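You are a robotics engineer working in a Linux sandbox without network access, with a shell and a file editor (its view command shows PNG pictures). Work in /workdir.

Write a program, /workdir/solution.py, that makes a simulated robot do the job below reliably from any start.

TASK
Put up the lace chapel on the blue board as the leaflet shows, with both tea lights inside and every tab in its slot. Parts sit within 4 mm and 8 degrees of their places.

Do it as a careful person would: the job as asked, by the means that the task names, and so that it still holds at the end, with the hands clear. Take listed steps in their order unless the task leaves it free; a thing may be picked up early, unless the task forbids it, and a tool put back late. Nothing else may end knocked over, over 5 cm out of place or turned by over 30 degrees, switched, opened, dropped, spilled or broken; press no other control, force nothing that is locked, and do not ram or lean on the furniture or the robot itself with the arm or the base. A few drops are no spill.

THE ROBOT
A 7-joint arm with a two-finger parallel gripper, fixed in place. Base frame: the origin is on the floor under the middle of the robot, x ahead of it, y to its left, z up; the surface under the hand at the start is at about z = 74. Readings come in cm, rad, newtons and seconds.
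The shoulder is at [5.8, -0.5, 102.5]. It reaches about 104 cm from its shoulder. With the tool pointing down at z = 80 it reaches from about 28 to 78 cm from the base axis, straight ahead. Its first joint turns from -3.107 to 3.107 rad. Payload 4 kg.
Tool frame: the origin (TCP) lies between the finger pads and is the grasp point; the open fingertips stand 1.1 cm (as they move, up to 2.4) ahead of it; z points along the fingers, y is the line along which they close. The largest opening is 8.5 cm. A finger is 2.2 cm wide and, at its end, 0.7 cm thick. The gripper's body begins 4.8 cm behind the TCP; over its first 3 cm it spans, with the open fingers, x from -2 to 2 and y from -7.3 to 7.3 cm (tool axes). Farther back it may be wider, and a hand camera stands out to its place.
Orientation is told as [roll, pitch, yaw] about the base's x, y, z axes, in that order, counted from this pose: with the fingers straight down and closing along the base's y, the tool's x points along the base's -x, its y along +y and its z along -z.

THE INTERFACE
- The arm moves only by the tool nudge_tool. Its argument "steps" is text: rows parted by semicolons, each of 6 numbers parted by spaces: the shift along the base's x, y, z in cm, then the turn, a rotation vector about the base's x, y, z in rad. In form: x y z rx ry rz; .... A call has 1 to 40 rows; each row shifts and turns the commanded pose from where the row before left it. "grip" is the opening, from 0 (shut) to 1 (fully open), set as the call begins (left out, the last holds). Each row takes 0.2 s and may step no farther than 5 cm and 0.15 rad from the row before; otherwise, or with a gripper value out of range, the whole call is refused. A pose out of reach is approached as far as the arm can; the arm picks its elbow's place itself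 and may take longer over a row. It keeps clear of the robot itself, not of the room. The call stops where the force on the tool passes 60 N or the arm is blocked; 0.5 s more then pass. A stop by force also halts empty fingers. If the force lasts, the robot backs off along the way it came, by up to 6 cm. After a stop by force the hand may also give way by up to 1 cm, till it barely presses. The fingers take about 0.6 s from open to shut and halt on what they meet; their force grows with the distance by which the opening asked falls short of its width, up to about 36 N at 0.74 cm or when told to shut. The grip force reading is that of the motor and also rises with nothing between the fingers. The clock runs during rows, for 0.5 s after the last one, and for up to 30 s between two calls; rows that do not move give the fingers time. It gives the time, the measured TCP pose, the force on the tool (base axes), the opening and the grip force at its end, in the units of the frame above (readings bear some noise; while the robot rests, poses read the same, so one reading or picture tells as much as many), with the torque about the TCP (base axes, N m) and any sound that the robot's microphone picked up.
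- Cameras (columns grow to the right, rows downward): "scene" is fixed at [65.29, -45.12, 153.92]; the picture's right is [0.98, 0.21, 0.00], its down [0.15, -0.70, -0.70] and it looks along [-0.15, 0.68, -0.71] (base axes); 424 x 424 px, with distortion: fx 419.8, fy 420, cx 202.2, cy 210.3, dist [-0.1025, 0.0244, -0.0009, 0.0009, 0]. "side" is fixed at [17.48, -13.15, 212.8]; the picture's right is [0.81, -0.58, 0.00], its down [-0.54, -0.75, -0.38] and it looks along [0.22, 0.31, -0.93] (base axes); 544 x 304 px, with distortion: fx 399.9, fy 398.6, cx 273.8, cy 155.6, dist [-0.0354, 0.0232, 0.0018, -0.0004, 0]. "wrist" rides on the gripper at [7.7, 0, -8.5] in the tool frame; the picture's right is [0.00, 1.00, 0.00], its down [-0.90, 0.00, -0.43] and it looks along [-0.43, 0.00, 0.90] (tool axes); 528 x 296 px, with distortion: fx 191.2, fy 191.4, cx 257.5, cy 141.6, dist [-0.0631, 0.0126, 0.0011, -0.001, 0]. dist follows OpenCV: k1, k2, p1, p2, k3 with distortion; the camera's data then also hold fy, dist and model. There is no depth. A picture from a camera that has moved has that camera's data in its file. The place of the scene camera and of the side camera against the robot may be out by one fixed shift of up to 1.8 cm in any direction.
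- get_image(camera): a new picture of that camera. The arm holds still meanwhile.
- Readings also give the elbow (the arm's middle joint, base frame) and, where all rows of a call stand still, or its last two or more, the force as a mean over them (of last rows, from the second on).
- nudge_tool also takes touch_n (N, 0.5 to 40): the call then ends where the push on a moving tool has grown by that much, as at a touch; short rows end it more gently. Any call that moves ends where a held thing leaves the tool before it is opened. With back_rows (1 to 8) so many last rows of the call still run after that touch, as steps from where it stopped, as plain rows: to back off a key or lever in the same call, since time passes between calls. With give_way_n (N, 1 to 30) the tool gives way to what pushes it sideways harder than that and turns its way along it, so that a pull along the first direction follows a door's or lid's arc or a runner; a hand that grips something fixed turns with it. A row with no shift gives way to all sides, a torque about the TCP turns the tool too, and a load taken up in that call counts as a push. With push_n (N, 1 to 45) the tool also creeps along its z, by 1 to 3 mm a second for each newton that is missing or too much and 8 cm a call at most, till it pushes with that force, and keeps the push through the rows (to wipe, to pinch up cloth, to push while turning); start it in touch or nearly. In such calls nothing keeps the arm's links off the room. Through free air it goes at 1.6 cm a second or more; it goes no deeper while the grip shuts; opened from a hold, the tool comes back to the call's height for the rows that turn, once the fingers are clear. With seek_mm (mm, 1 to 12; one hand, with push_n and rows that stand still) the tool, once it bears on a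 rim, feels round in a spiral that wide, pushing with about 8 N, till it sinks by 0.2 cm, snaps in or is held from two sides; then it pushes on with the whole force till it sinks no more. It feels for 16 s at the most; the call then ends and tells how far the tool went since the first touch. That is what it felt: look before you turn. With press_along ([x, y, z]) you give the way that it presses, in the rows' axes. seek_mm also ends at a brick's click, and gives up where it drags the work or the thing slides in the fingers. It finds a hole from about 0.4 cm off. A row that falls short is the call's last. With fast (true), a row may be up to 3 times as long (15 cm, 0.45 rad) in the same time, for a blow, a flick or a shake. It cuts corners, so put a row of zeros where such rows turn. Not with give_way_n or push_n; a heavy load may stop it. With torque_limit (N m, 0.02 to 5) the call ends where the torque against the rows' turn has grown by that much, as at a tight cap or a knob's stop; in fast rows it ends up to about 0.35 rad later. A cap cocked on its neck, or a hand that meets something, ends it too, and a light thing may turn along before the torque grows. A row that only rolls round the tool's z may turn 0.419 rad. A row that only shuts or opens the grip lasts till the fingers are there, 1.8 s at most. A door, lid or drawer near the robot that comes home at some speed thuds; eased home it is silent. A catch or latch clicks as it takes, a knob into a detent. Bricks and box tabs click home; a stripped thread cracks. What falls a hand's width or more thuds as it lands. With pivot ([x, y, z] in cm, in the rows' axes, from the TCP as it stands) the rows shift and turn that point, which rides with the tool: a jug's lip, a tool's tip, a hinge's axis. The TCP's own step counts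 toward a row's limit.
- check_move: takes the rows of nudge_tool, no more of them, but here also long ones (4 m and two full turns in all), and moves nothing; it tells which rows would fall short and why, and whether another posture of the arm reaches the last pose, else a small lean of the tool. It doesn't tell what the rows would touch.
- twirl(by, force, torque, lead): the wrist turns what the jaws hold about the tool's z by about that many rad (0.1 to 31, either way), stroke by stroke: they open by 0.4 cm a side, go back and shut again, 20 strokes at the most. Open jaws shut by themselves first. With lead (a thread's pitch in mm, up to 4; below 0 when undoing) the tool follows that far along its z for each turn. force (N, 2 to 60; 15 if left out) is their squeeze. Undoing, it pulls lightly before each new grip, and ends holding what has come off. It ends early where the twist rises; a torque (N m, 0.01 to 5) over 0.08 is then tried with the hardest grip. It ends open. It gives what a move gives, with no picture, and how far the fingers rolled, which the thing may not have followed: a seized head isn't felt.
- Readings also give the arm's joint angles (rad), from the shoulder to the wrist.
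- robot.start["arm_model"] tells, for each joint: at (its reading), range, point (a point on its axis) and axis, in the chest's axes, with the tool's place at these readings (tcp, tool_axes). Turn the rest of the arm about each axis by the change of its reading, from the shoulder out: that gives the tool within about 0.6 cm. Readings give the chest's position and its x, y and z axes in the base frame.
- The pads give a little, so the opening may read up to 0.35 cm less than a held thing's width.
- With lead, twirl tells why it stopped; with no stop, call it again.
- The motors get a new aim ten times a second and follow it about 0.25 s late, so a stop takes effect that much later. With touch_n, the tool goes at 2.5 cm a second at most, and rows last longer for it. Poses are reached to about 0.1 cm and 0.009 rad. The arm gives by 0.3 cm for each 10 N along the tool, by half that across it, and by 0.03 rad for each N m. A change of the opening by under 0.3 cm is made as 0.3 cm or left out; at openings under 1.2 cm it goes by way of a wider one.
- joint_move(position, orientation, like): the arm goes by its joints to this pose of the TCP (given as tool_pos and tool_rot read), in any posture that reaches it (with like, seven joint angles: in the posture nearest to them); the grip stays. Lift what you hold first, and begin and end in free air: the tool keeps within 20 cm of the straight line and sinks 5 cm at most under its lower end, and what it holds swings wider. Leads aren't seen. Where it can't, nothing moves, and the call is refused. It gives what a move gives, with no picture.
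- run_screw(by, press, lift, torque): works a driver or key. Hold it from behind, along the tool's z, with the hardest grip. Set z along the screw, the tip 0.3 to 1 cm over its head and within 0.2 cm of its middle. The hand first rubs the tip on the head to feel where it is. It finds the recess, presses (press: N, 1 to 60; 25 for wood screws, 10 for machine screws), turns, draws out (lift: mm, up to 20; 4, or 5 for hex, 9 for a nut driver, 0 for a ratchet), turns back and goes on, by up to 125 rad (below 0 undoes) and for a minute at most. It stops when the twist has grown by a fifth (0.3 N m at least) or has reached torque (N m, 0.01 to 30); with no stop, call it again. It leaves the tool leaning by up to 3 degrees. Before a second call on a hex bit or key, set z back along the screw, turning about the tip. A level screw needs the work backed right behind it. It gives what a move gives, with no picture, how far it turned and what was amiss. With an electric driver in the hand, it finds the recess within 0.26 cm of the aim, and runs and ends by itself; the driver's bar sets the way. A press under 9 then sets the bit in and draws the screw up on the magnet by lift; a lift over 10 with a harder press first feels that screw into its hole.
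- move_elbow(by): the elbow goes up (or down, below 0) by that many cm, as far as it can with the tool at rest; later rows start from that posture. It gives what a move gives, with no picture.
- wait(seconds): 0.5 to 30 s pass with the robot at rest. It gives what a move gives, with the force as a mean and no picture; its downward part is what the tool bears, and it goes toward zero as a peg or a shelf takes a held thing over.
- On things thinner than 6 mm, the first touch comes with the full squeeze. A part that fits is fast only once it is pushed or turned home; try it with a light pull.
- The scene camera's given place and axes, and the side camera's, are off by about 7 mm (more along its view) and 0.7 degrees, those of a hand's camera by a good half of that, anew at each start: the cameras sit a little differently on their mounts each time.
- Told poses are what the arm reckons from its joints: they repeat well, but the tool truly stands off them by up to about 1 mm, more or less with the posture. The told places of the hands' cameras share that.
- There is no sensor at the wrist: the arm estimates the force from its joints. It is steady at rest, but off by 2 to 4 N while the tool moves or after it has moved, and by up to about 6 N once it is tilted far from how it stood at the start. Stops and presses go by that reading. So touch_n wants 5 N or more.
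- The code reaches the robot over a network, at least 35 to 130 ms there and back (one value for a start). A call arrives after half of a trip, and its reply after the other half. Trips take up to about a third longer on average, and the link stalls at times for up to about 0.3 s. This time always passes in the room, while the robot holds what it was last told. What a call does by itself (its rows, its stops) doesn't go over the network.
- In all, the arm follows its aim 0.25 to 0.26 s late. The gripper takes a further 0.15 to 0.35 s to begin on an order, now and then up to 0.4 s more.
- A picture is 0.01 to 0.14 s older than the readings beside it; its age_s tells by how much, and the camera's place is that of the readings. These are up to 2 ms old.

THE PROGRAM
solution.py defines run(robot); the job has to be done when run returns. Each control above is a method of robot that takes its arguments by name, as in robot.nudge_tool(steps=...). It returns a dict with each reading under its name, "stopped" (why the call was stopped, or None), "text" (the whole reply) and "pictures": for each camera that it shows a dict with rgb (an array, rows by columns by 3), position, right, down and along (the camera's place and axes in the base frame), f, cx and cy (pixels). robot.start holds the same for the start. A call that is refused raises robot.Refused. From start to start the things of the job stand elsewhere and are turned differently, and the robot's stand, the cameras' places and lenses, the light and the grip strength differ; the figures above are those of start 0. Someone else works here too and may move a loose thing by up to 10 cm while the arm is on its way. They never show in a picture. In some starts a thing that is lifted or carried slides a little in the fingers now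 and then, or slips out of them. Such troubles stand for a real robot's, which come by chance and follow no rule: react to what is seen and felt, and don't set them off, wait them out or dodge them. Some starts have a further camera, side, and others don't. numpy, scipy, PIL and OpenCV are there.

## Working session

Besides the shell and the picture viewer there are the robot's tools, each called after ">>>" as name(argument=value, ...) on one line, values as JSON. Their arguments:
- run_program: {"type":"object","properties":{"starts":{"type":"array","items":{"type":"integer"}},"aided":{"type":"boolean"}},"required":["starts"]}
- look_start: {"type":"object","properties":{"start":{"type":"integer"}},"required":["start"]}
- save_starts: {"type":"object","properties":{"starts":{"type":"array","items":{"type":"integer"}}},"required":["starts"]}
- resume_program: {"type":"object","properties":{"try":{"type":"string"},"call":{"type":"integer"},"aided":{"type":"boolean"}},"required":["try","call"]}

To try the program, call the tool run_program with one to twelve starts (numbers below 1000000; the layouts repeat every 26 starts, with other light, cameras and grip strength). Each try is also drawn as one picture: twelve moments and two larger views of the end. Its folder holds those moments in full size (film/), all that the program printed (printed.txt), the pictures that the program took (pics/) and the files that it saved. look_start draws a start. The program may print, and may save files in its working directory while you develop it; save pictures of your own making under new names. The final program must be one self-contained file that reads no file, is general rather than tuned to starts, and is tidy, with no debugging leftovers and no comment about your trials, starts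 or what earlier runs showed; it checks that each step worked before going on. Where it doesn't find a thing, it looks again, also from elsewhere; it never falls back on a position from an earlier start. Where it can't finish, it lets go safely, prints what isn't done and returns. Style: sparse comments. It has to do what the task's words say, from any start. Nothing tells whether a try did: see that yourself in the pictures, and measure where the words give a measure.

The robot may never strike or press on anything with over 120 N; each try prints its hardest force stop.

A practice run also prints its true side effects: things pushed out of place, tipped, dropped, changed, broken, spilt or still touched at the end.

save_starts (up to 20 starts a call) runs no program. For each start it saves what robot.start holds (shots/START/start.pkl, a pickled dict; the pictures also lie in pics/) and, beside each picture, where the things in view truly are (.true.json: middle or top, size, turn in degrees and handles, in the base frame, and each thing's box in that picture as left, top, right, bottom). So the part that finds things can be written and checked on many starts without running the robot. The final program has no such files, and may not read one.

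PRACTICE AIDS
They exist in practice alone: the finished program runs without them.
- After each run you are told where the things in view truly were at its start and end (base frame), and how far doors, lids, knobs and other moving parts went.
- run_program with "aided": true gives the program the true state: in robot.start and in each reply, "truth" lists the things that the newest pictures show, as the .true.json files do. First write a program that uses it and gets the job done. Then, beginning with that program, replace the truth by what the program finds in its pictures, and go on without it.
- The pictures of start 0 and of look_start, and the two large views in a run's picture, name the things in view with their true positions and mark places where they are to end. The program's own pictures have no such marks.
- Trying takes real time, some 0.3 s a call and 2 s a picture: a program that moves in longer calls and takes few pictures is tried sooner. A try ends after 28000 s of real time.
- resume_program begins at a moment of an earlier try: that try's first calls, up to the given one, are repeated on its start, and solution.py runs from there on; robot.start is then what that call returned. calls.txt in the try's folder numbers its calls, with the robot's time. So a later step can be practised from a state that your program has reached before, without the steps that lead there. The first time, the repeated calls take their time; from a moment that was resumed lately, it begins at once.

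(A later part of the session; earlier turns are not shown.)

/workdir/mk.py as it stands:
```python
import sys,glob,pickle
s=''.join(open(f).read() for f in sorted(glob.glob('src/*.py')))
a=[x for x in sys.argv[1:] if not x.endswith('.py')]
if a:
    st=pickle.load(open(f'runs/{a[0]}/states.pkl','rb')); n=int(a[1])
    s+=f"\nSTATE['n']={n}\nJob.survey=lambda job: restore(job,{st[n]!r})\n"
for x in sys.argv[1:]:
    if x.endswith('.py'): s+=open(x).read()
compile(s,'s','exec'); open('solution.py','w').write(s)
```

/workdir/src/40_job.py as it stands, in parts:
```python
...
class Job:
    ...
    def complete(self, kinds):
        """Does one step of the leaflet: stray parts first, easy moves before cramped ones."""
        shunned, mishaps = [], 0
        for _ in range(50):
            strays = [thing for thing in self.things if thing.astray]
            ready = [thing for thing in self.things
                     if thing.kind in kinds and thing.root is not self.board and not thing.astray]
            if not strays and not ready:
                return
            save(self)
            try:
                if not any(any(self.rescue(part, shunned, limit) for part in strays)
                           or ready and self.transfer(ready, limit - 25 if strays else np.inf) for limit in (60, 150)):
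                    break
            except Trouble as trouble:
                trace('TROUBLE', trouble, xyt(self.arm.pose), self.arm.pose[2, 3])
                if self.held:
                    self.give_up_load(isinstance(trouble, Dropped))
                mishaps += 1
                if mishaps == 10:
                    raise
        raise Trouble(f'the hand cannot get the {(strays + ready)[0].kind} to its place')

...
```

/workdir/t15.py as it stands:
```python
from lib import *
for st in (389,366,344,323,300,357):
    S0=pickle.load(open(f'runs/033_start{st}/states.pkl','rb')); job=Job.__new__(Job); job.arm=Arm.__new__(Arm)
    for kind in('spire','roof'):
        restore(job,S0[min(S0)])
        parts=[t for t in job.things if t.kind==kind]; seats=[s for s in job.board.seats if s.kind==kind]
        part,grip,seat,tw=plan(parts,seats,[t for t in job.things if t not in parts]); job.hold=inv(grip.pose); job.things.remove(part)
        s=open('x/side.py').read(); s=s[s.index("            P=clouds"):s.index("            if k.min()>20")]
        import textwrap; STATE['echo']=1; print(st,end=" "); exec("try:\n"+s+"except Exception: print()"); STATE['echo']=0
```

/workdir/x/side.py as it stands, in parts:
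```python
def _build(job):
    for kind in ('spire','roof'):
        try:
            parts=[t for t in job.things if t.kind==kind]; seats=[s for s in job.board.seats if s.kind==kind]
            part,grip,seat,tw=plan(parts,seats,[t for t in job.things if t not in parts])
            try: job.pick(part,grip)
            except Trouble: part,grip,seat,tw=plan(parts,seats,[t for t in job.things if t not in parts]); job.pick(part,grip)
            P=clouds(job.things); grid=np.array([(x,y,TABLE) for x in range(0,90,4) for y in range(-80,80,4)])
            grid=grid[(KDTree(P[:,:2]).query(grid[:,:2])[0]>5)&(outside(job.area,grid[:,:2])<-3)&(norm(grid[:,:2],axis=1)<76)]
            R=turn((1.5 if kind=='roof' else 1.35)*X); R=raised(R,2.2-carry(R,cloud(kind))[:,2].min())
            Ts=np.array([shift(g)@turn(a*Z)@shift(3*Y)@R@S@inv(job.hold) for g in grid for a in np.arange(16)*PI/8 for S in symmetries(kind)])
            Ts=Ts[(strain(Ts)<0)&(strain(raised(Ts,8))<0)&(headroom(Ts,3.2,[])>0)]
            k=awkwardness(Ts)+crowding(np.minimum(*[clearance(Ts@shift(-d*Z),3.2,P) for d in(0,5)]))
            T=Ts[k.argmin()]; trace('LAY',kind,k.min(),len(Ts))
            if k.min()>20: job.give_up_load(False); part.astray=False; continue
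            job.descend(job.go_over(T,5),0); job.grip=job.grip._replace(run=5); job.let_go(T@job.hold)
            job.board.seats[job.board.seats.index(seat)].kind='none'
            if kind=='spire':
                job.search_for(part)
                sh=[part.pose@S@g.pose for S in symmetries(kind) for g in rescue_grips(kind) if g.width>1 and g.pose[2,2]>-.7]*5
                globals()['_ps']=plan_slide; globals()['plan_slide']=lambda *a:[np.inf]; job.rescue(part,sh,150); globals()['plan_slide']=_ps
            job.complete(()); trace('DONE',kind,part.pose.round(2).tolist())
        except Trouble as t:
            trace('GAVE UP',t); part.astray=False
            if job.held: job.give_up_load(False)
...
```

```bash
cd /workdir && python3 rs.py '036_*'; cat src/25_fallen.py
```

```text
# 036_start323
[77 sp 1.66 110° z3.7] [95 sp 1.53 109° z3.7] R95:face>table g0.25 [134 sp 1.68 110° z3.7] R14:pinch1.45>table g1.49 [182 sp 1.73 0° z0.0] g0.25 [218 ro 1.72 8° z0.9] R2:face>table g0.25 [253 ro 1.88 0° z0.0]
# 036_start344
[79 sp 1.56 110° z3.8] [97 sp 1.50 109° z3.7] R255:pinch1.45>table [114 sp 1.58 109° z3.7] R15:pinch1.45>table g1.48 [151 sp 1.69 3° z0.1] g0.23 [182 ro 1.73 0° z0.1]
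# 036_start366
[82 sp 1.73 109° z3.6] [98 sp 1.71 110° z3.6] R84:face>table g0.24 [133 sp 1.75 110° z3.6] R26:pinch1.45>table g1.48 [173 sp 1.68 110° z3.6] R14:pinch1.45>table g1.48 [212 sp 1.73 0° z0.0] g0.24 [244 ro 1.82 8° z1.0] R2:face>table g0.24 !252 part left tool! [271 ro 1.90 0° z0.0]
# 036_start389
[81 sp 1.63 109° z3.6] [98 sp 1.46 109° z3.6] R99:face>table g0.26 [135 sp 1.49 110° z3.4] R29:face>table g0.26 [173 sp 1.53 109° z3.5] R13:pinch1.45>table g1.47 [211 sp 1.69 0° z-0.0] g0.26 GAVE


# ---------------------------------------------------------------- finding a part in any attitude

def free_seats(things, kinds):
    taken = [thing.base for thing in things]
    return [seat for plate in things for seat in plate.seats if seat.kind in kinds and seat not in taken]


def open_slots(things):
    return [seat.bodies[0] for seat in free_seats(things, PANELS)]


def evidence(view, kind, things):
    """1 where a pixel looks like a part of this kind that is not among the things, -1 where it is bare, else 0."""
    def cover(*kinds):
        return grown(view.draw([body for thing in things if thing.kind in kinds for body in
                                ([carry(thing.pose, hull('spire'))] if thing.kind == 'spire' else thing.bodies)]))

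    layers, covered = view.layers, cover('leaflet', *HEIGHT)
    light = cv2.GaussianBlur(layers['light'], (0, 0), 0.7)
    warm = cv2.GaussianBlur(layers['r'] - layers['b'], (0, 0), 0.7) / (3 * light + 0.1)
    sure = ~view.fingers
    slots = grown(view.draw([slot[4:] for slot in open_slots(things)]))
    rings = view.draw([carry(seat.pose, circle(2.9, 0.2)) for plate in things for seat in plate.seats
                       if seat.kind == 'tea light'])
    if kind == 'fence':
        blue = view.decks & cover('board') & (1 - covered)
        shown = np.select([cover('narrow rack', 'wide rack') > 0, blue > 0], [layers['gold'], ramp(warm, -0.02, 0.03)],
                          layers['yellow'] * grown(layers['gold'], 15))
        explained = cover(kind, 'leaflet', 'tea light', 'roof', 'spire') | rings
    elif kind in ('fir', 'roof', 'spire'):
        shown = layers['green' if kind == 'fir' else 'red']
        explained = cover('leaflet', *([kind] if kind == 'fir' else ['roof', 'spire']))
    else:
        if kind == 'tea light':
            tint, sign = ramp(warm, 0.17, 0.14), ramp(warm, 0.025, 0.05)
        else:
            rough = cv2.GaussianBlur(abs(light - cv2.medianBlur(light, 5)), (0, 0), 1.3) / np.sqrt(light + 0.1)
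            tint = ramp(warm, 0.14, 0.1) * ramp(light, 0.45, 0.65)
            sign = 1 - grown(ramp(rough / (np.median(rough[sure]) + 1e-4), 3, 1.8))
        decks = 1 - grown(1 - view.decks)
        shown = tint * ramp(warm, -0.09, -0.05) * np.maximum.reduce([sign, ramp(light, 1.4, 1.7), decks]) * (1 - slots)
        sure, explained = sure & (cover(*PLATES) == decks), covered
    shown = cv2.morphologyEx((shown * (1 - explained)).astype(np.float32), cv2.MORPH_CLOSE,
                             np.ones([9 if kind == 'fence' else 5] * 2))
    return cv2.GaussianBlur(sure * (shown * (1 - explained) - (1 - shown) * (1 - (covered | slots))), (0, 0), 0.6)


def mark_evidence(views, kind, things):
    for view in views:
        view.decks = view.draw([thing.bodies[0][4:] for thing in things if thing.kind in PLATES])
        view.hide([body for thing in things if thing.kind in ('roof', 'spire', 'leaflet') for body in thing.bodies])
        view.layers[kind] = evidence(view, kind, things)


def rim_marks(view, T, kind, reach):
    """Finds the outermost change of colour across each point of a silhouette where the evidence for the part ends."""
    points, tangents, across = silhouette(view, T, kind)
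    spots, along, across = carry(T, points), tangents @ T[:3, :3].T, across @ T[:3, :3].T
    offsets = np.arange(-reach - 0.28, reach + 0.29, 0.04)
    *colours, found = [np.nan_to_num(profiles(view, view.layers[layer], spots, along, across, offsets, 0.25))
                       for layer in ('r', 'g', 'b', kind)]
    change = norm(ndimage.gaussian_filter1d(colours, 1.2, order=1, mode='nearest'), axis=0)
    peaks = (change * (change == ndimage.maximum_filter1d(change, 5)))[:, 7:-7]
    peaks *= (np.maximum(found[:, :-14], found[:, 4:-10]) > 0.1) & (found[:, 14:] < -0.3)
    peaks = peaks > 0.004 + 0.5 * peaks.max(1, keepdims=True)
    seen = spots + across * offsets[-8 - peaks[:, ::-1].argmax(1), None]
    visible = (abs(found[:, len(offsets) // 2 + 7]) > 0.3) & ~view.sunk(spots)
    return Marks(view, points, tangents, seen, visible, peaks.any(1))


def overlap(views, kind, T):
    """How well a part's silhouettes coincide with the evidence near them, from 0 to 1."""
    common, either = 0, 300
    for view in views:
        bodies = Thing(kind, T).bodies
        for body in bodies:
            body[view.sunk(body), 2] = TABLE + DECK
        inside, found = view.draw(bodies), view.layers[kind]
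        common += found[inside > 0].clip(0).sum()
        either += found[grown(inside, 25) > 0].clip(0).sum() - found[inside > 0].clip(None, 0).sum()
    return common / either


class Volume:
    """The views' evidence for a part, less that of earlier views, gathered on a grid of cells round a point."""

    def __init__(self, views, earlier, kind, things, centre, span):
        self.cell = max(0.25, span / 100)
        self.origin, self.middle = np.r_[centre[:2] - span, TABLE - 1], middle(kind)
        self.points = 0.94 * (cloud(kind) - self.middle)
        shape = (np.array([2 * span, 2 * span, 24]) / self.cell).astype(int)
        grid = np.moveaxis(np.indices(shape, np.float32), 0, -1)
        grid *= self.cell
        grid += self.origin

        def mean(group, points):
            return sum(np.nan_to_num(v.read(v.layers[kind], points)) * ~v.sunk(points) / len(group) for v in group)

        self.values = piecemeal(lambda slab: mean(views, slab) - np.maximum(mean(earlier, slab), 0), grid, 3)
        self.values[(grid[..., 2] < TABLE - 0.2) | (norm(grid[:, :, :1, :2], axis=-1) < 22)] = -2
        lonely = KDTree(clouds(things)[:, :2]).query(grid[:, :, :1, :2])[0]
        self.values[(lonely > 12) & (grid[..., 2] > TABLE + 11) | (lonely > 35)] = -2

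        def fill(body, margin, value):
            box = tuple(map(slice, self.index(body.min(0) - 1), self.index(body.max(0) + 1)))
            self.values[box][outside(body, grid[box]) < margin] = value

        for thing in things:
            for body in thing.bodies:
                fill(body, *((-0.2, -2) if thing.kind in PLATES else (0.02, -0.3)))
        for slot in open_slots(things):
            fill(slot, 0.25, 0.1)

    def index(self, points):
        return np.clip(np.rint((points - self.origin) / self.cell).astype(int), 0, np.array(self.values.shape) - 1)

    def score(self, turns, middles, stride=1):
        index = self.index(self.points[::stride] @ np.swapaxes(turns, -1, -2) + middles[..., None, :])
        return self.values[index[..., 0], index[..., 1], index[..., 2]].mean(-1)

    def guesses(self, level=None):
        """Poses that suit the evidence, from random ones that are improved step by step; flat ones if at a level."""
        random = np.random.default_rng(0)
        odds = np.maximum(ndimage.uniform_filter(np.maximum(self.values, 0) ** 3, 9), 1e-12).ravel()
        cells = np.unravel_index(random.choice(len(odds), 40000, p=odds / odds.sum()), self.values.shape)
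        middles, turns = self.origin + self.cell * np.transpose(cells), Rotation.random(40000, random).as_matrix()
        stride, free = len(self.points) // 50 + 1, np.isin(ANY, LEVEL if level else ANY)
        if level:
            middles[:, 2] = level + THICK / 2
            turns = Rotation.from_rotvec(random.uniform(-PI, PI, (40000, 1)) * Z).as_matrix() @ turn(PI / 2 * X)[:3, :3]
        for keep, rounds, size in ((3000, 30, 0.7), (600, 100, 0.4), (150, 200, 0.2)):
            scores = piecemeal(lambda i: self.score(turns[i], middles[i], stride), np.arange(len(turns)), 3000)
            best = np.argsort(-scores)[:keep]
            turns, middles, stride = turns[best], middles[best], stride if keep > 150 else 1
            scores = self.score(turns, middles, stride)
            for _ in range(rounds):
                step = size * free * random.normal(size=(keep, 6)) * random.random((keep, 6)) ** 2
                tried = Rotation.from_rotvec(step[:, 3:] * 0.6).as_matrix() @ turns, middles + 2 * step[:, :3]
                new = self.score(*tried, stride)
                up = new > scores
                turns[up], middles[up], scores[up] = tried[0][up], tried[1][up], new[up]
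        return [shift(spot) @ turn(Rotation.from_matrix(R).as_rotvec()) @ shift(-self.middle)
                for spot, R in zip(middles, turns)]


def apart(kind, A, B):
    """How far a part's corners lie apart in two poses, whichever way round it is."""
    return min(norm(carry(A, hull(kind)) - carry(T, hull(kind)), axis=1).max() for T in B @ symmetries(kind))


def oddness(kind, T, things):
    """Above 0 for a pose in which a part would float or be sunk into a plate."""
    points = carry(T, cloud(kind))
    sunk = np.zeros(len(points), bool)
    for plate in [thing for thing in things if thing.kind in PLATES]:
        sunk |= (abs(carry(inv(plate.pose), points)) < np.r_[PLATES[plate.kind], DECK] - 0.4).all(1)
        for seat in [seat for seat in plate.seats if seat.kind in PANELS]:
            sunk &= (abs(carry(inv(seat.pose), points))[:, :2] > [PANELS[seat.kind][0][0] + 0.35, 0.5]).any(1)
    support = min(points[:, 2].min() - TABLE, KDTree(clouds(things)).query(points)[0].min())
    return min(1.5, 0.05 * sunk.sum()) + 0.5 * (support > 1.5)


def find_fallen(views, earlier, kind, things, centre, span=18, hints=()):
    """A score, over 1 for a clear sighting, and the likeliest pose of a part that is not among the things.
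    What already showed in the earlier views is something else."""
    mark_evidence(views, kind, things)
    volume = Volume(views, earlier, kind, things, centre, span)
    pivot = shift(np.concatenate(pieces(kind)).max(0) * Z / 2)
    seats = [seat.pose for seat in free_seats(things, [kind])]

    def fitted(T):
        T, count, _, share = refine(views, kind, T, reaches=(0.8, 0.5, 0.3, 0.2, 0.15), prior=0.3, free=ANY)
        score = share * min(1, count / 80) + overlap(views, kind, T)
        if kind == 'tea light':
            score *= 0.8 + 0.4 * np.mean([np.nan_to_num(view.read('yellow', carry(T, [2.4 * Z]))) for view in views])
        score += 0.25 * any(apart(kind, T, seat) < 0.5 for seat in seats)
        score -= oddness(kind, T, things) + overlap(earlier, kind, T)
        trace('   fit %.2f' % score, count, round(share, 2), T[:3, 3].round(1), T[:3, 2].round(2), 'old %.2f' % overlap(earlier, kind, T))
        return score, T

    def best(poses, count):
        guesses = []
        for T in sorted(poses, key=lambda T: oddness(kind, T, things) - overlap(views, kind, T)):
            if len(guesses) < count and all(apart(kind, T, other) > 0.8 for other in guesses):
                guesses.append(T)
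        first = max(map(fitted, guesses), key=itemgetter(0))
        turned = [first[1] @ pivot @ turn(quarters * PI / 2 * Y) @ inv(pivot) for quarters in range(4)]
        return max([first, *map(fitted, turned)], key=itemgetter(0))

    found = [best([*volume.guesses(), *hints, *[raised(T, 0.9) for T in seats]], 6)]
    found += [fitted(T) for T in seats if overlap(views, kind, T) > 0.2]
    if kind in PANELS:
        found.append(best(volume.guesses(TABLE) + volume.guesses(TABLE + DECK), 3))
    return max(found, key=itemgetter(0))


def grounded(kind, T, things):
    """A measured pose, set right where the part nearly stands in a slot or lies on the table and the decks."""
    if kind in PANELS and abs(T[2, 1]) < 0.7:
        for seat in free_seats(things, [kind]):
            twist, error = seat_error(seat, T)
            if (abs(error) < [1.5, 0.3, 1, 0.12, 0.4, 0.1]).all():
                return seat.pose @ moved(twist, error * [1, 0, 1, 0, 1, 0])
        return T
    if kind == 'tea light' and abs(T[2, 2]) < 0.98:
        T = T @ turn(np.arctan2(T[2, 1], T[2, 0]) * Z)
    points = np.r_[dotted(outline(kind), 0.1)[0], cloud(kind)] if kind in PANELS else cloud(kind)
    points, pivot = carry(T, points) - (kind in PANELS) * THICK / 2 * Z, carry(T, middle(kind))
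    decks = [outside(thing.bodies[0][4:, :2], points[:, :2]) < 0 for thing in things if thing.kind in PLATES]
    room = np.minimum(points[:, 2] - TABLE - DECK * np.any(decks, 0), 0.35)
    lever = np.c_[np.ones(len(points)), np.cross(points - pivot, Z)[:, :2] * (kind in PANELS)]
    fit = linprog(X, np.r_[-lever, lever], np.r_[room, np.full(len(room), 0.35)], bounds=(-1, 1))
    if not fit.success or room.min() == 0.35:
        return T
    return shift(pivot + fit.x[0] * Z) @ turn(np.r_[fit.x[1:], 0] * (kind in PANELS)) @ shift(-pivot) @ T


def seat_error(seat, T):
    """The turn in which a part at this pose sits in a seat, and how far it is off, in the seat's axes."""
    local = inv(seat.pose) @ T
    twist = min(symmetries(seat.kind), key=lambda U: norm(gap(U, local)[3:]))
    return twist, gap(twist, local) * [1, 1, 1, 1, 1, seat.kind != 'tea light']
```

```bash
cd /workdir && grep -h GAVE runs/036_*/log.txt; sed -i "s/R=turn((1.5 if kind=='roof' else 1.35)\*X); R=raised(R,2.2-/R=turn(1.3*X); R=raised(R,0.1-/; s/for kind in ('spire','roof')/for kind in ('roof',)/" x/side.py; python3 t15.py | grep roof;  python3 mk.py x/side.py; sed -i 's/for _ in range(50):/for _ in range(4):/' solution.py
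```

```text
 222  443.0 GAVE UP the part left the tool
389 LAY roof 0.050309338849087136 60
366 LAY roof 0.12064537625418317 198
344 LAY roof 0.06730082335838726 334
323 LAY roof 0.07112576470008994 372
300 LAY roof 0.1443400665475747 432
357 LAY roof 0.07791426754136972 332
```

>>> run_program(starts=[357,344,323], aided=true)

```text
start 357: the program ran to its end; ended at 240 s after 124 calls; force stops 0; side effects: none; picture: runs/037_start357/film.png
truly, at the start (base frame, cm): blue slotted board middle [59.0, 30.8, 75.1], turned -23.0 degrees; lace fence middle [27.3, 32.5, 76.8], turned -44.0 degrees; lace fence middle [29.9, 35.2, 76.8], turned -44.0 degrees; lace fence middle [32.5, 38.0, 76.8], turned -44.0 degrees; lace fence middle [35.2, 40.7, 76.8], turned -44.0 degrees; tall lace wall middle [37.9, 43.6, 81.1], turned -44.0 degrees; tall lace wall middle [40.5, 46.3, 81.1], turned -44.0 degrees; tall lace wall middle [43.2, 49.0, 81.1], turned -44.0 degrees; tall lace wall middle [45.8, 51.8, 81.1], turned -44.0 degrees; lace fir middle [64.7, -1.0, 79.2], turned -49.0 degrees; lace fir middle [67.6, 1.5, 79.2], turned -49.0 degrees; lace fir middle [70.5, 4.0, 79.2], turned -49.0 degrees; long lace wall middle [73.4, 6.5, 77.9], turned -49.0 degrees; long lace wall middle [76.3, 9.0, 77.9], turned -49.0 degrees; lace gable middle [79.1, 11.4, 79.9], turned -49.0 degrees; lace gable middle [82.0, 13.9, 79.9], turned -49.0 degrees
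truly, at the end (base frame, cm): blue slotted board middle [59.0, 30.8, 75.1], turned -23.0 degrees; lace fence middle [27.3, 32.5, 76.8], turned -44.0 degrees; lace fence middle [29.9, 35.2, 76.8], turned -44.0 degrees; lace fence middle [32.5, 38.0, 76.8], turned -44.0 degrees; lace fence middle [35.2, 40.7, 76.8], turned -44.0 degrees; tall lace wall middle [37.9, 43.6, 81.1], turned -44.0 degrees; tall lace wall middle [40.5, 46.2, 81.1], turned -44.0 degrees; tall lace wall middle [43.2, 49.0, 81.1], turned -44.0 degrees; tall lace wall middle [45.8, 51.8, 81.1], turned -44.0 degrees; lace fir middle [64.7, -1.0, 79.2], turned -49.0 degrees; lace fir middle [67.6, 1.5, 79.2], turned -49.0 degrees; lace fir middle [70.5, 4.0, 79.2], turned -49.0 degrees; long lace wall middle [73.4, 6.5, 77.9], turned -49.0 degrees; long lace wall middle [76.3, 9.0, 77.9], turned -49.0 degrees; lace gable middle [79.1, 11.4, 79.9], turned -49.0 degrees; lace gable middle [82.0, 13.9, 79.9], turned -49.0 degrees
Not in place: 2 x tea light, 2 x long wall, 2 x gable, 4 x tall wall, 1 x spire, 1 x roof, 4 x fence, 3 x fir

start 344: the program ran to its end; ended at 180 s after 86 calls; force stops 0; side effects: none; picture: runs/037_start344/film.png
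truly, at the start (base frame, cm): blue slotted board middle [45.5, 25.8, 75.1], turned 134.0 degrees; lace fence middle [22.3, 36.8, 76.8], turned -45.0 degrees; lace fence middle [25.0, 39.5, 76.8], turned -45.0 degrees; lace fence middle [27.7, 42.2, 76.8], turned -45.0 degrees; lace fence middle [30.4, 44.9, 76.8], turned -45.0 degrees; tall lace wall middle [33.1, 47.7, 81.1], turned -45.0 degrees; tall lace wall middle [35.8, 50.3, 81.1], turned -45.0 degrees; tall lace wall middle [38.5, 53.0, 81.1], turned -45.0 degrees; tall lace wall middle [41.2, 55.7, 81.1], turned -45.0 degrees; lace fir middle [61.7, 4.4, 79.2], turned -38.0 degrees; lace fir middle [64.0, 7.4, 79.2], turned -38.0 degrees; lace fir middle [66.4, 10.4, 79.2], turned -38.0 degrees; long lace wall middle [68.7, 13.4, 77.9], turned -38.0 degrees; long lace wall middle [71.0, 16.4, 77.9], turned -38.0 degrees; lace gable middle [73.4, 19.4, 79.9], turned -38.0 degrees; lace gable middle [75.7, 22.4, 79.9], turned -38.0 degrees
truly, at the end (base frame, cm): blue slotted board middle [45.5, 25.8, 75.1], turned 134.0 degrees; lace fence middle [22.3, 36.8, 76.8], turned -45.0 degrees; lace fence middle [25.0, 39.5, 76.8], turned -45.0 degrees; lace fence middle [27.7, 42.2, 76.8], turned -45.0 degrees; lace fence middle [30.4, 44.9, 76.8], turned -45.0 degrees; tall lace wall middle [33.1, 47.7, 81.1], turned -45.0 degrees; tall lace wall middle [35.8, 50.3, 81.1], turned -45.0 degrees; tall lace wall middle [38.5, 53.0, 81.1], turned -45.0 degrees; tall lace wall middle [41.2, 55.7, 81.1], turned -45.0 degrees; lace fir middle [61.7, 4.4, 79.2], turned -38.0 degrees; lace fir middle [64.0, 7.4, 79.2], turned -38.0 degrees; lace fir middle [66.4, 10.4, 79.2], turned -38.0 degrees; long lace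 wall middle [68.7, 13.4, 77.9], turned -38.0 degrees; long lace wall middle [71.0, 16.4, 77.9], turned -38.0 degrees; lace gable middle [73.4, 19.4, 79.9], turned -38.0 degrees; lace gable middle [75.7, 22.4, 79.9], turned -38.0 degrees
Not in place: 2 x tea light, 2 x long wall, 2 x gable, 4 x tall wall, 1 x spire, 1 x roof, 4 x fence, 3 x fir

start 323: the program ran to its end; ended at 214 s after 119 calls; force stops 0; side effects: none; picture: runs/037_start323/film.png
truly, at the start (base frame, cm): blue slotted board middle [63.2, 21.0, 75.1], turned 52.0 degrees; lace fence middle [37.4, 27.6, 76.8], turned -53.0 degrees; lace fence middle [40.4, 29.9, 76.8], turned -53.0 degrees; lace fence middle [43.5, 32.1, 76.8], turned -53.0 degrees; lace fence middle [46.5, 34.4, 76.8], turned -53.0 degrees; tall lace wall middle [49.7, 36.8, 81.1], turned -53.0 degrees; tall lace wall middle [52.7, 39.0, 81.1], turned -53.0 degrees; tall lace wall middle [55.8, 41.3, 81.1], turned -53.0 degrees; tall lace wall middle [58.8, 43.6, 81.1], turned -53.0 degrees; lace fir middle [66.1, -3.1, 79.2], turned -47.0 degrees; lace fir middle [68.9, -0.5, 79.2], turned -47.0 degrees; lace fir middle [71.7, 2.1, 79.2], turned -47.0 degrees; long lace wall middle [74.5, 4.7, 77.9], turned -47.0 degrees; long lace wall middle [77.3, 7.3, 77.9], turned -47.0 degrees; lace gable middle [80.1, 9.8, 79.9], turned -47.0 degrees; lace gable middle [82.8, 12.4, 79.9], turned -47.0 degrees
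truly, at the end (base frame, cm): blue slotted board middle [63.2, 21.0, 75.1], turned 52.0 degrees; lace fence middle [37.4, 27.6, 76.8], turned -53.0 degrees; lace fence middle [40.4, 29.9, 76.8], turned -53.0 degrees; lace fence middle [43.5, 32.1, 76.8], turned -53.0 degrees; lace fence middle [46.5, 34.4, 76.8], turned -53.0 degrees; tall lace wall middle [49.8, 36.7, 81.1], turned -53.0 degrees; tall lace wall middle [52.8, 39.0, 81.1], turned -53.0 degrees; tall lace wall middle [55.8, 41.3, 81.1], turned -53.0 degrees; tall lace wall middle [58.8, 43.6, 81.1], turned -53.0 degrees; lace fir middle [66.1, -3.1, 79.2], turned -47.0 degrees; lace fir middle [68.9, -0.5, 79.2], turned -47.0 degrees; lace fir middle [71.7, 2.1, 79.2], turned -47.0 degrees; long lace wall middle [74.5, 4.7, 77.9], turned -47.0 degrees; long lace wall middle [77.3, 7.3, 77.9], turned -47.0 degrees; lace gable middle [80.1, 9.8, 79.9], turned -47.0 degrees; lace gable middle [82.8, 12.4, 79.9], turned -47.0 degrees
Not in place: 2 x tea light, 2 x long wall, 2 x gable, 4 x tall wall, 1 x spire, 1 x roof, 4 x fence, 3 x fir
```

```bash
cd /workdir && python3 rs.py '037_*'; grep -h -E "GAVE|RESCUE" runs/037_*/log.txt | cut -c1-170
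```

```text
# 037_start323
[82 ro 1.81 33° z2.5] R3:face>table g0.25 [116 ro 1.89 0° z0.0]
# 037_start344
[83 ro 1.71 0° z0.2]
# 037_start357
[82 ro 1.60 124° z4.3] R22:face>table g0.24 [121 ro 1.77 0° z-0.1]
  82  151.2 RESCUE cost 2.7 = pick 0.7 (own 0.0) put 0.0 then 2.0 w (0.25, 1.3) at [-0.   0.   7.5] dir [ 0.  0. -1.] to table table
  82  154.7 RESCUE cost 21.5 = pick 10.3 (own 6.0) put 3.2 then 8.0 w (0.25, 1.3) at [ 0.  5. -0.] dir [ 0.   -0.71  0.71] to table table
```

```bash
cd /workdir && rm -rf src_bak6; cp -r src src_bak6; python3 mk.py; rm -rf runs/02*/pics runs/030*/pics runs/034*/pics; df -h . | tail -1
```

```text
/dev/vda        252G  4.5G   77G   6% /
```

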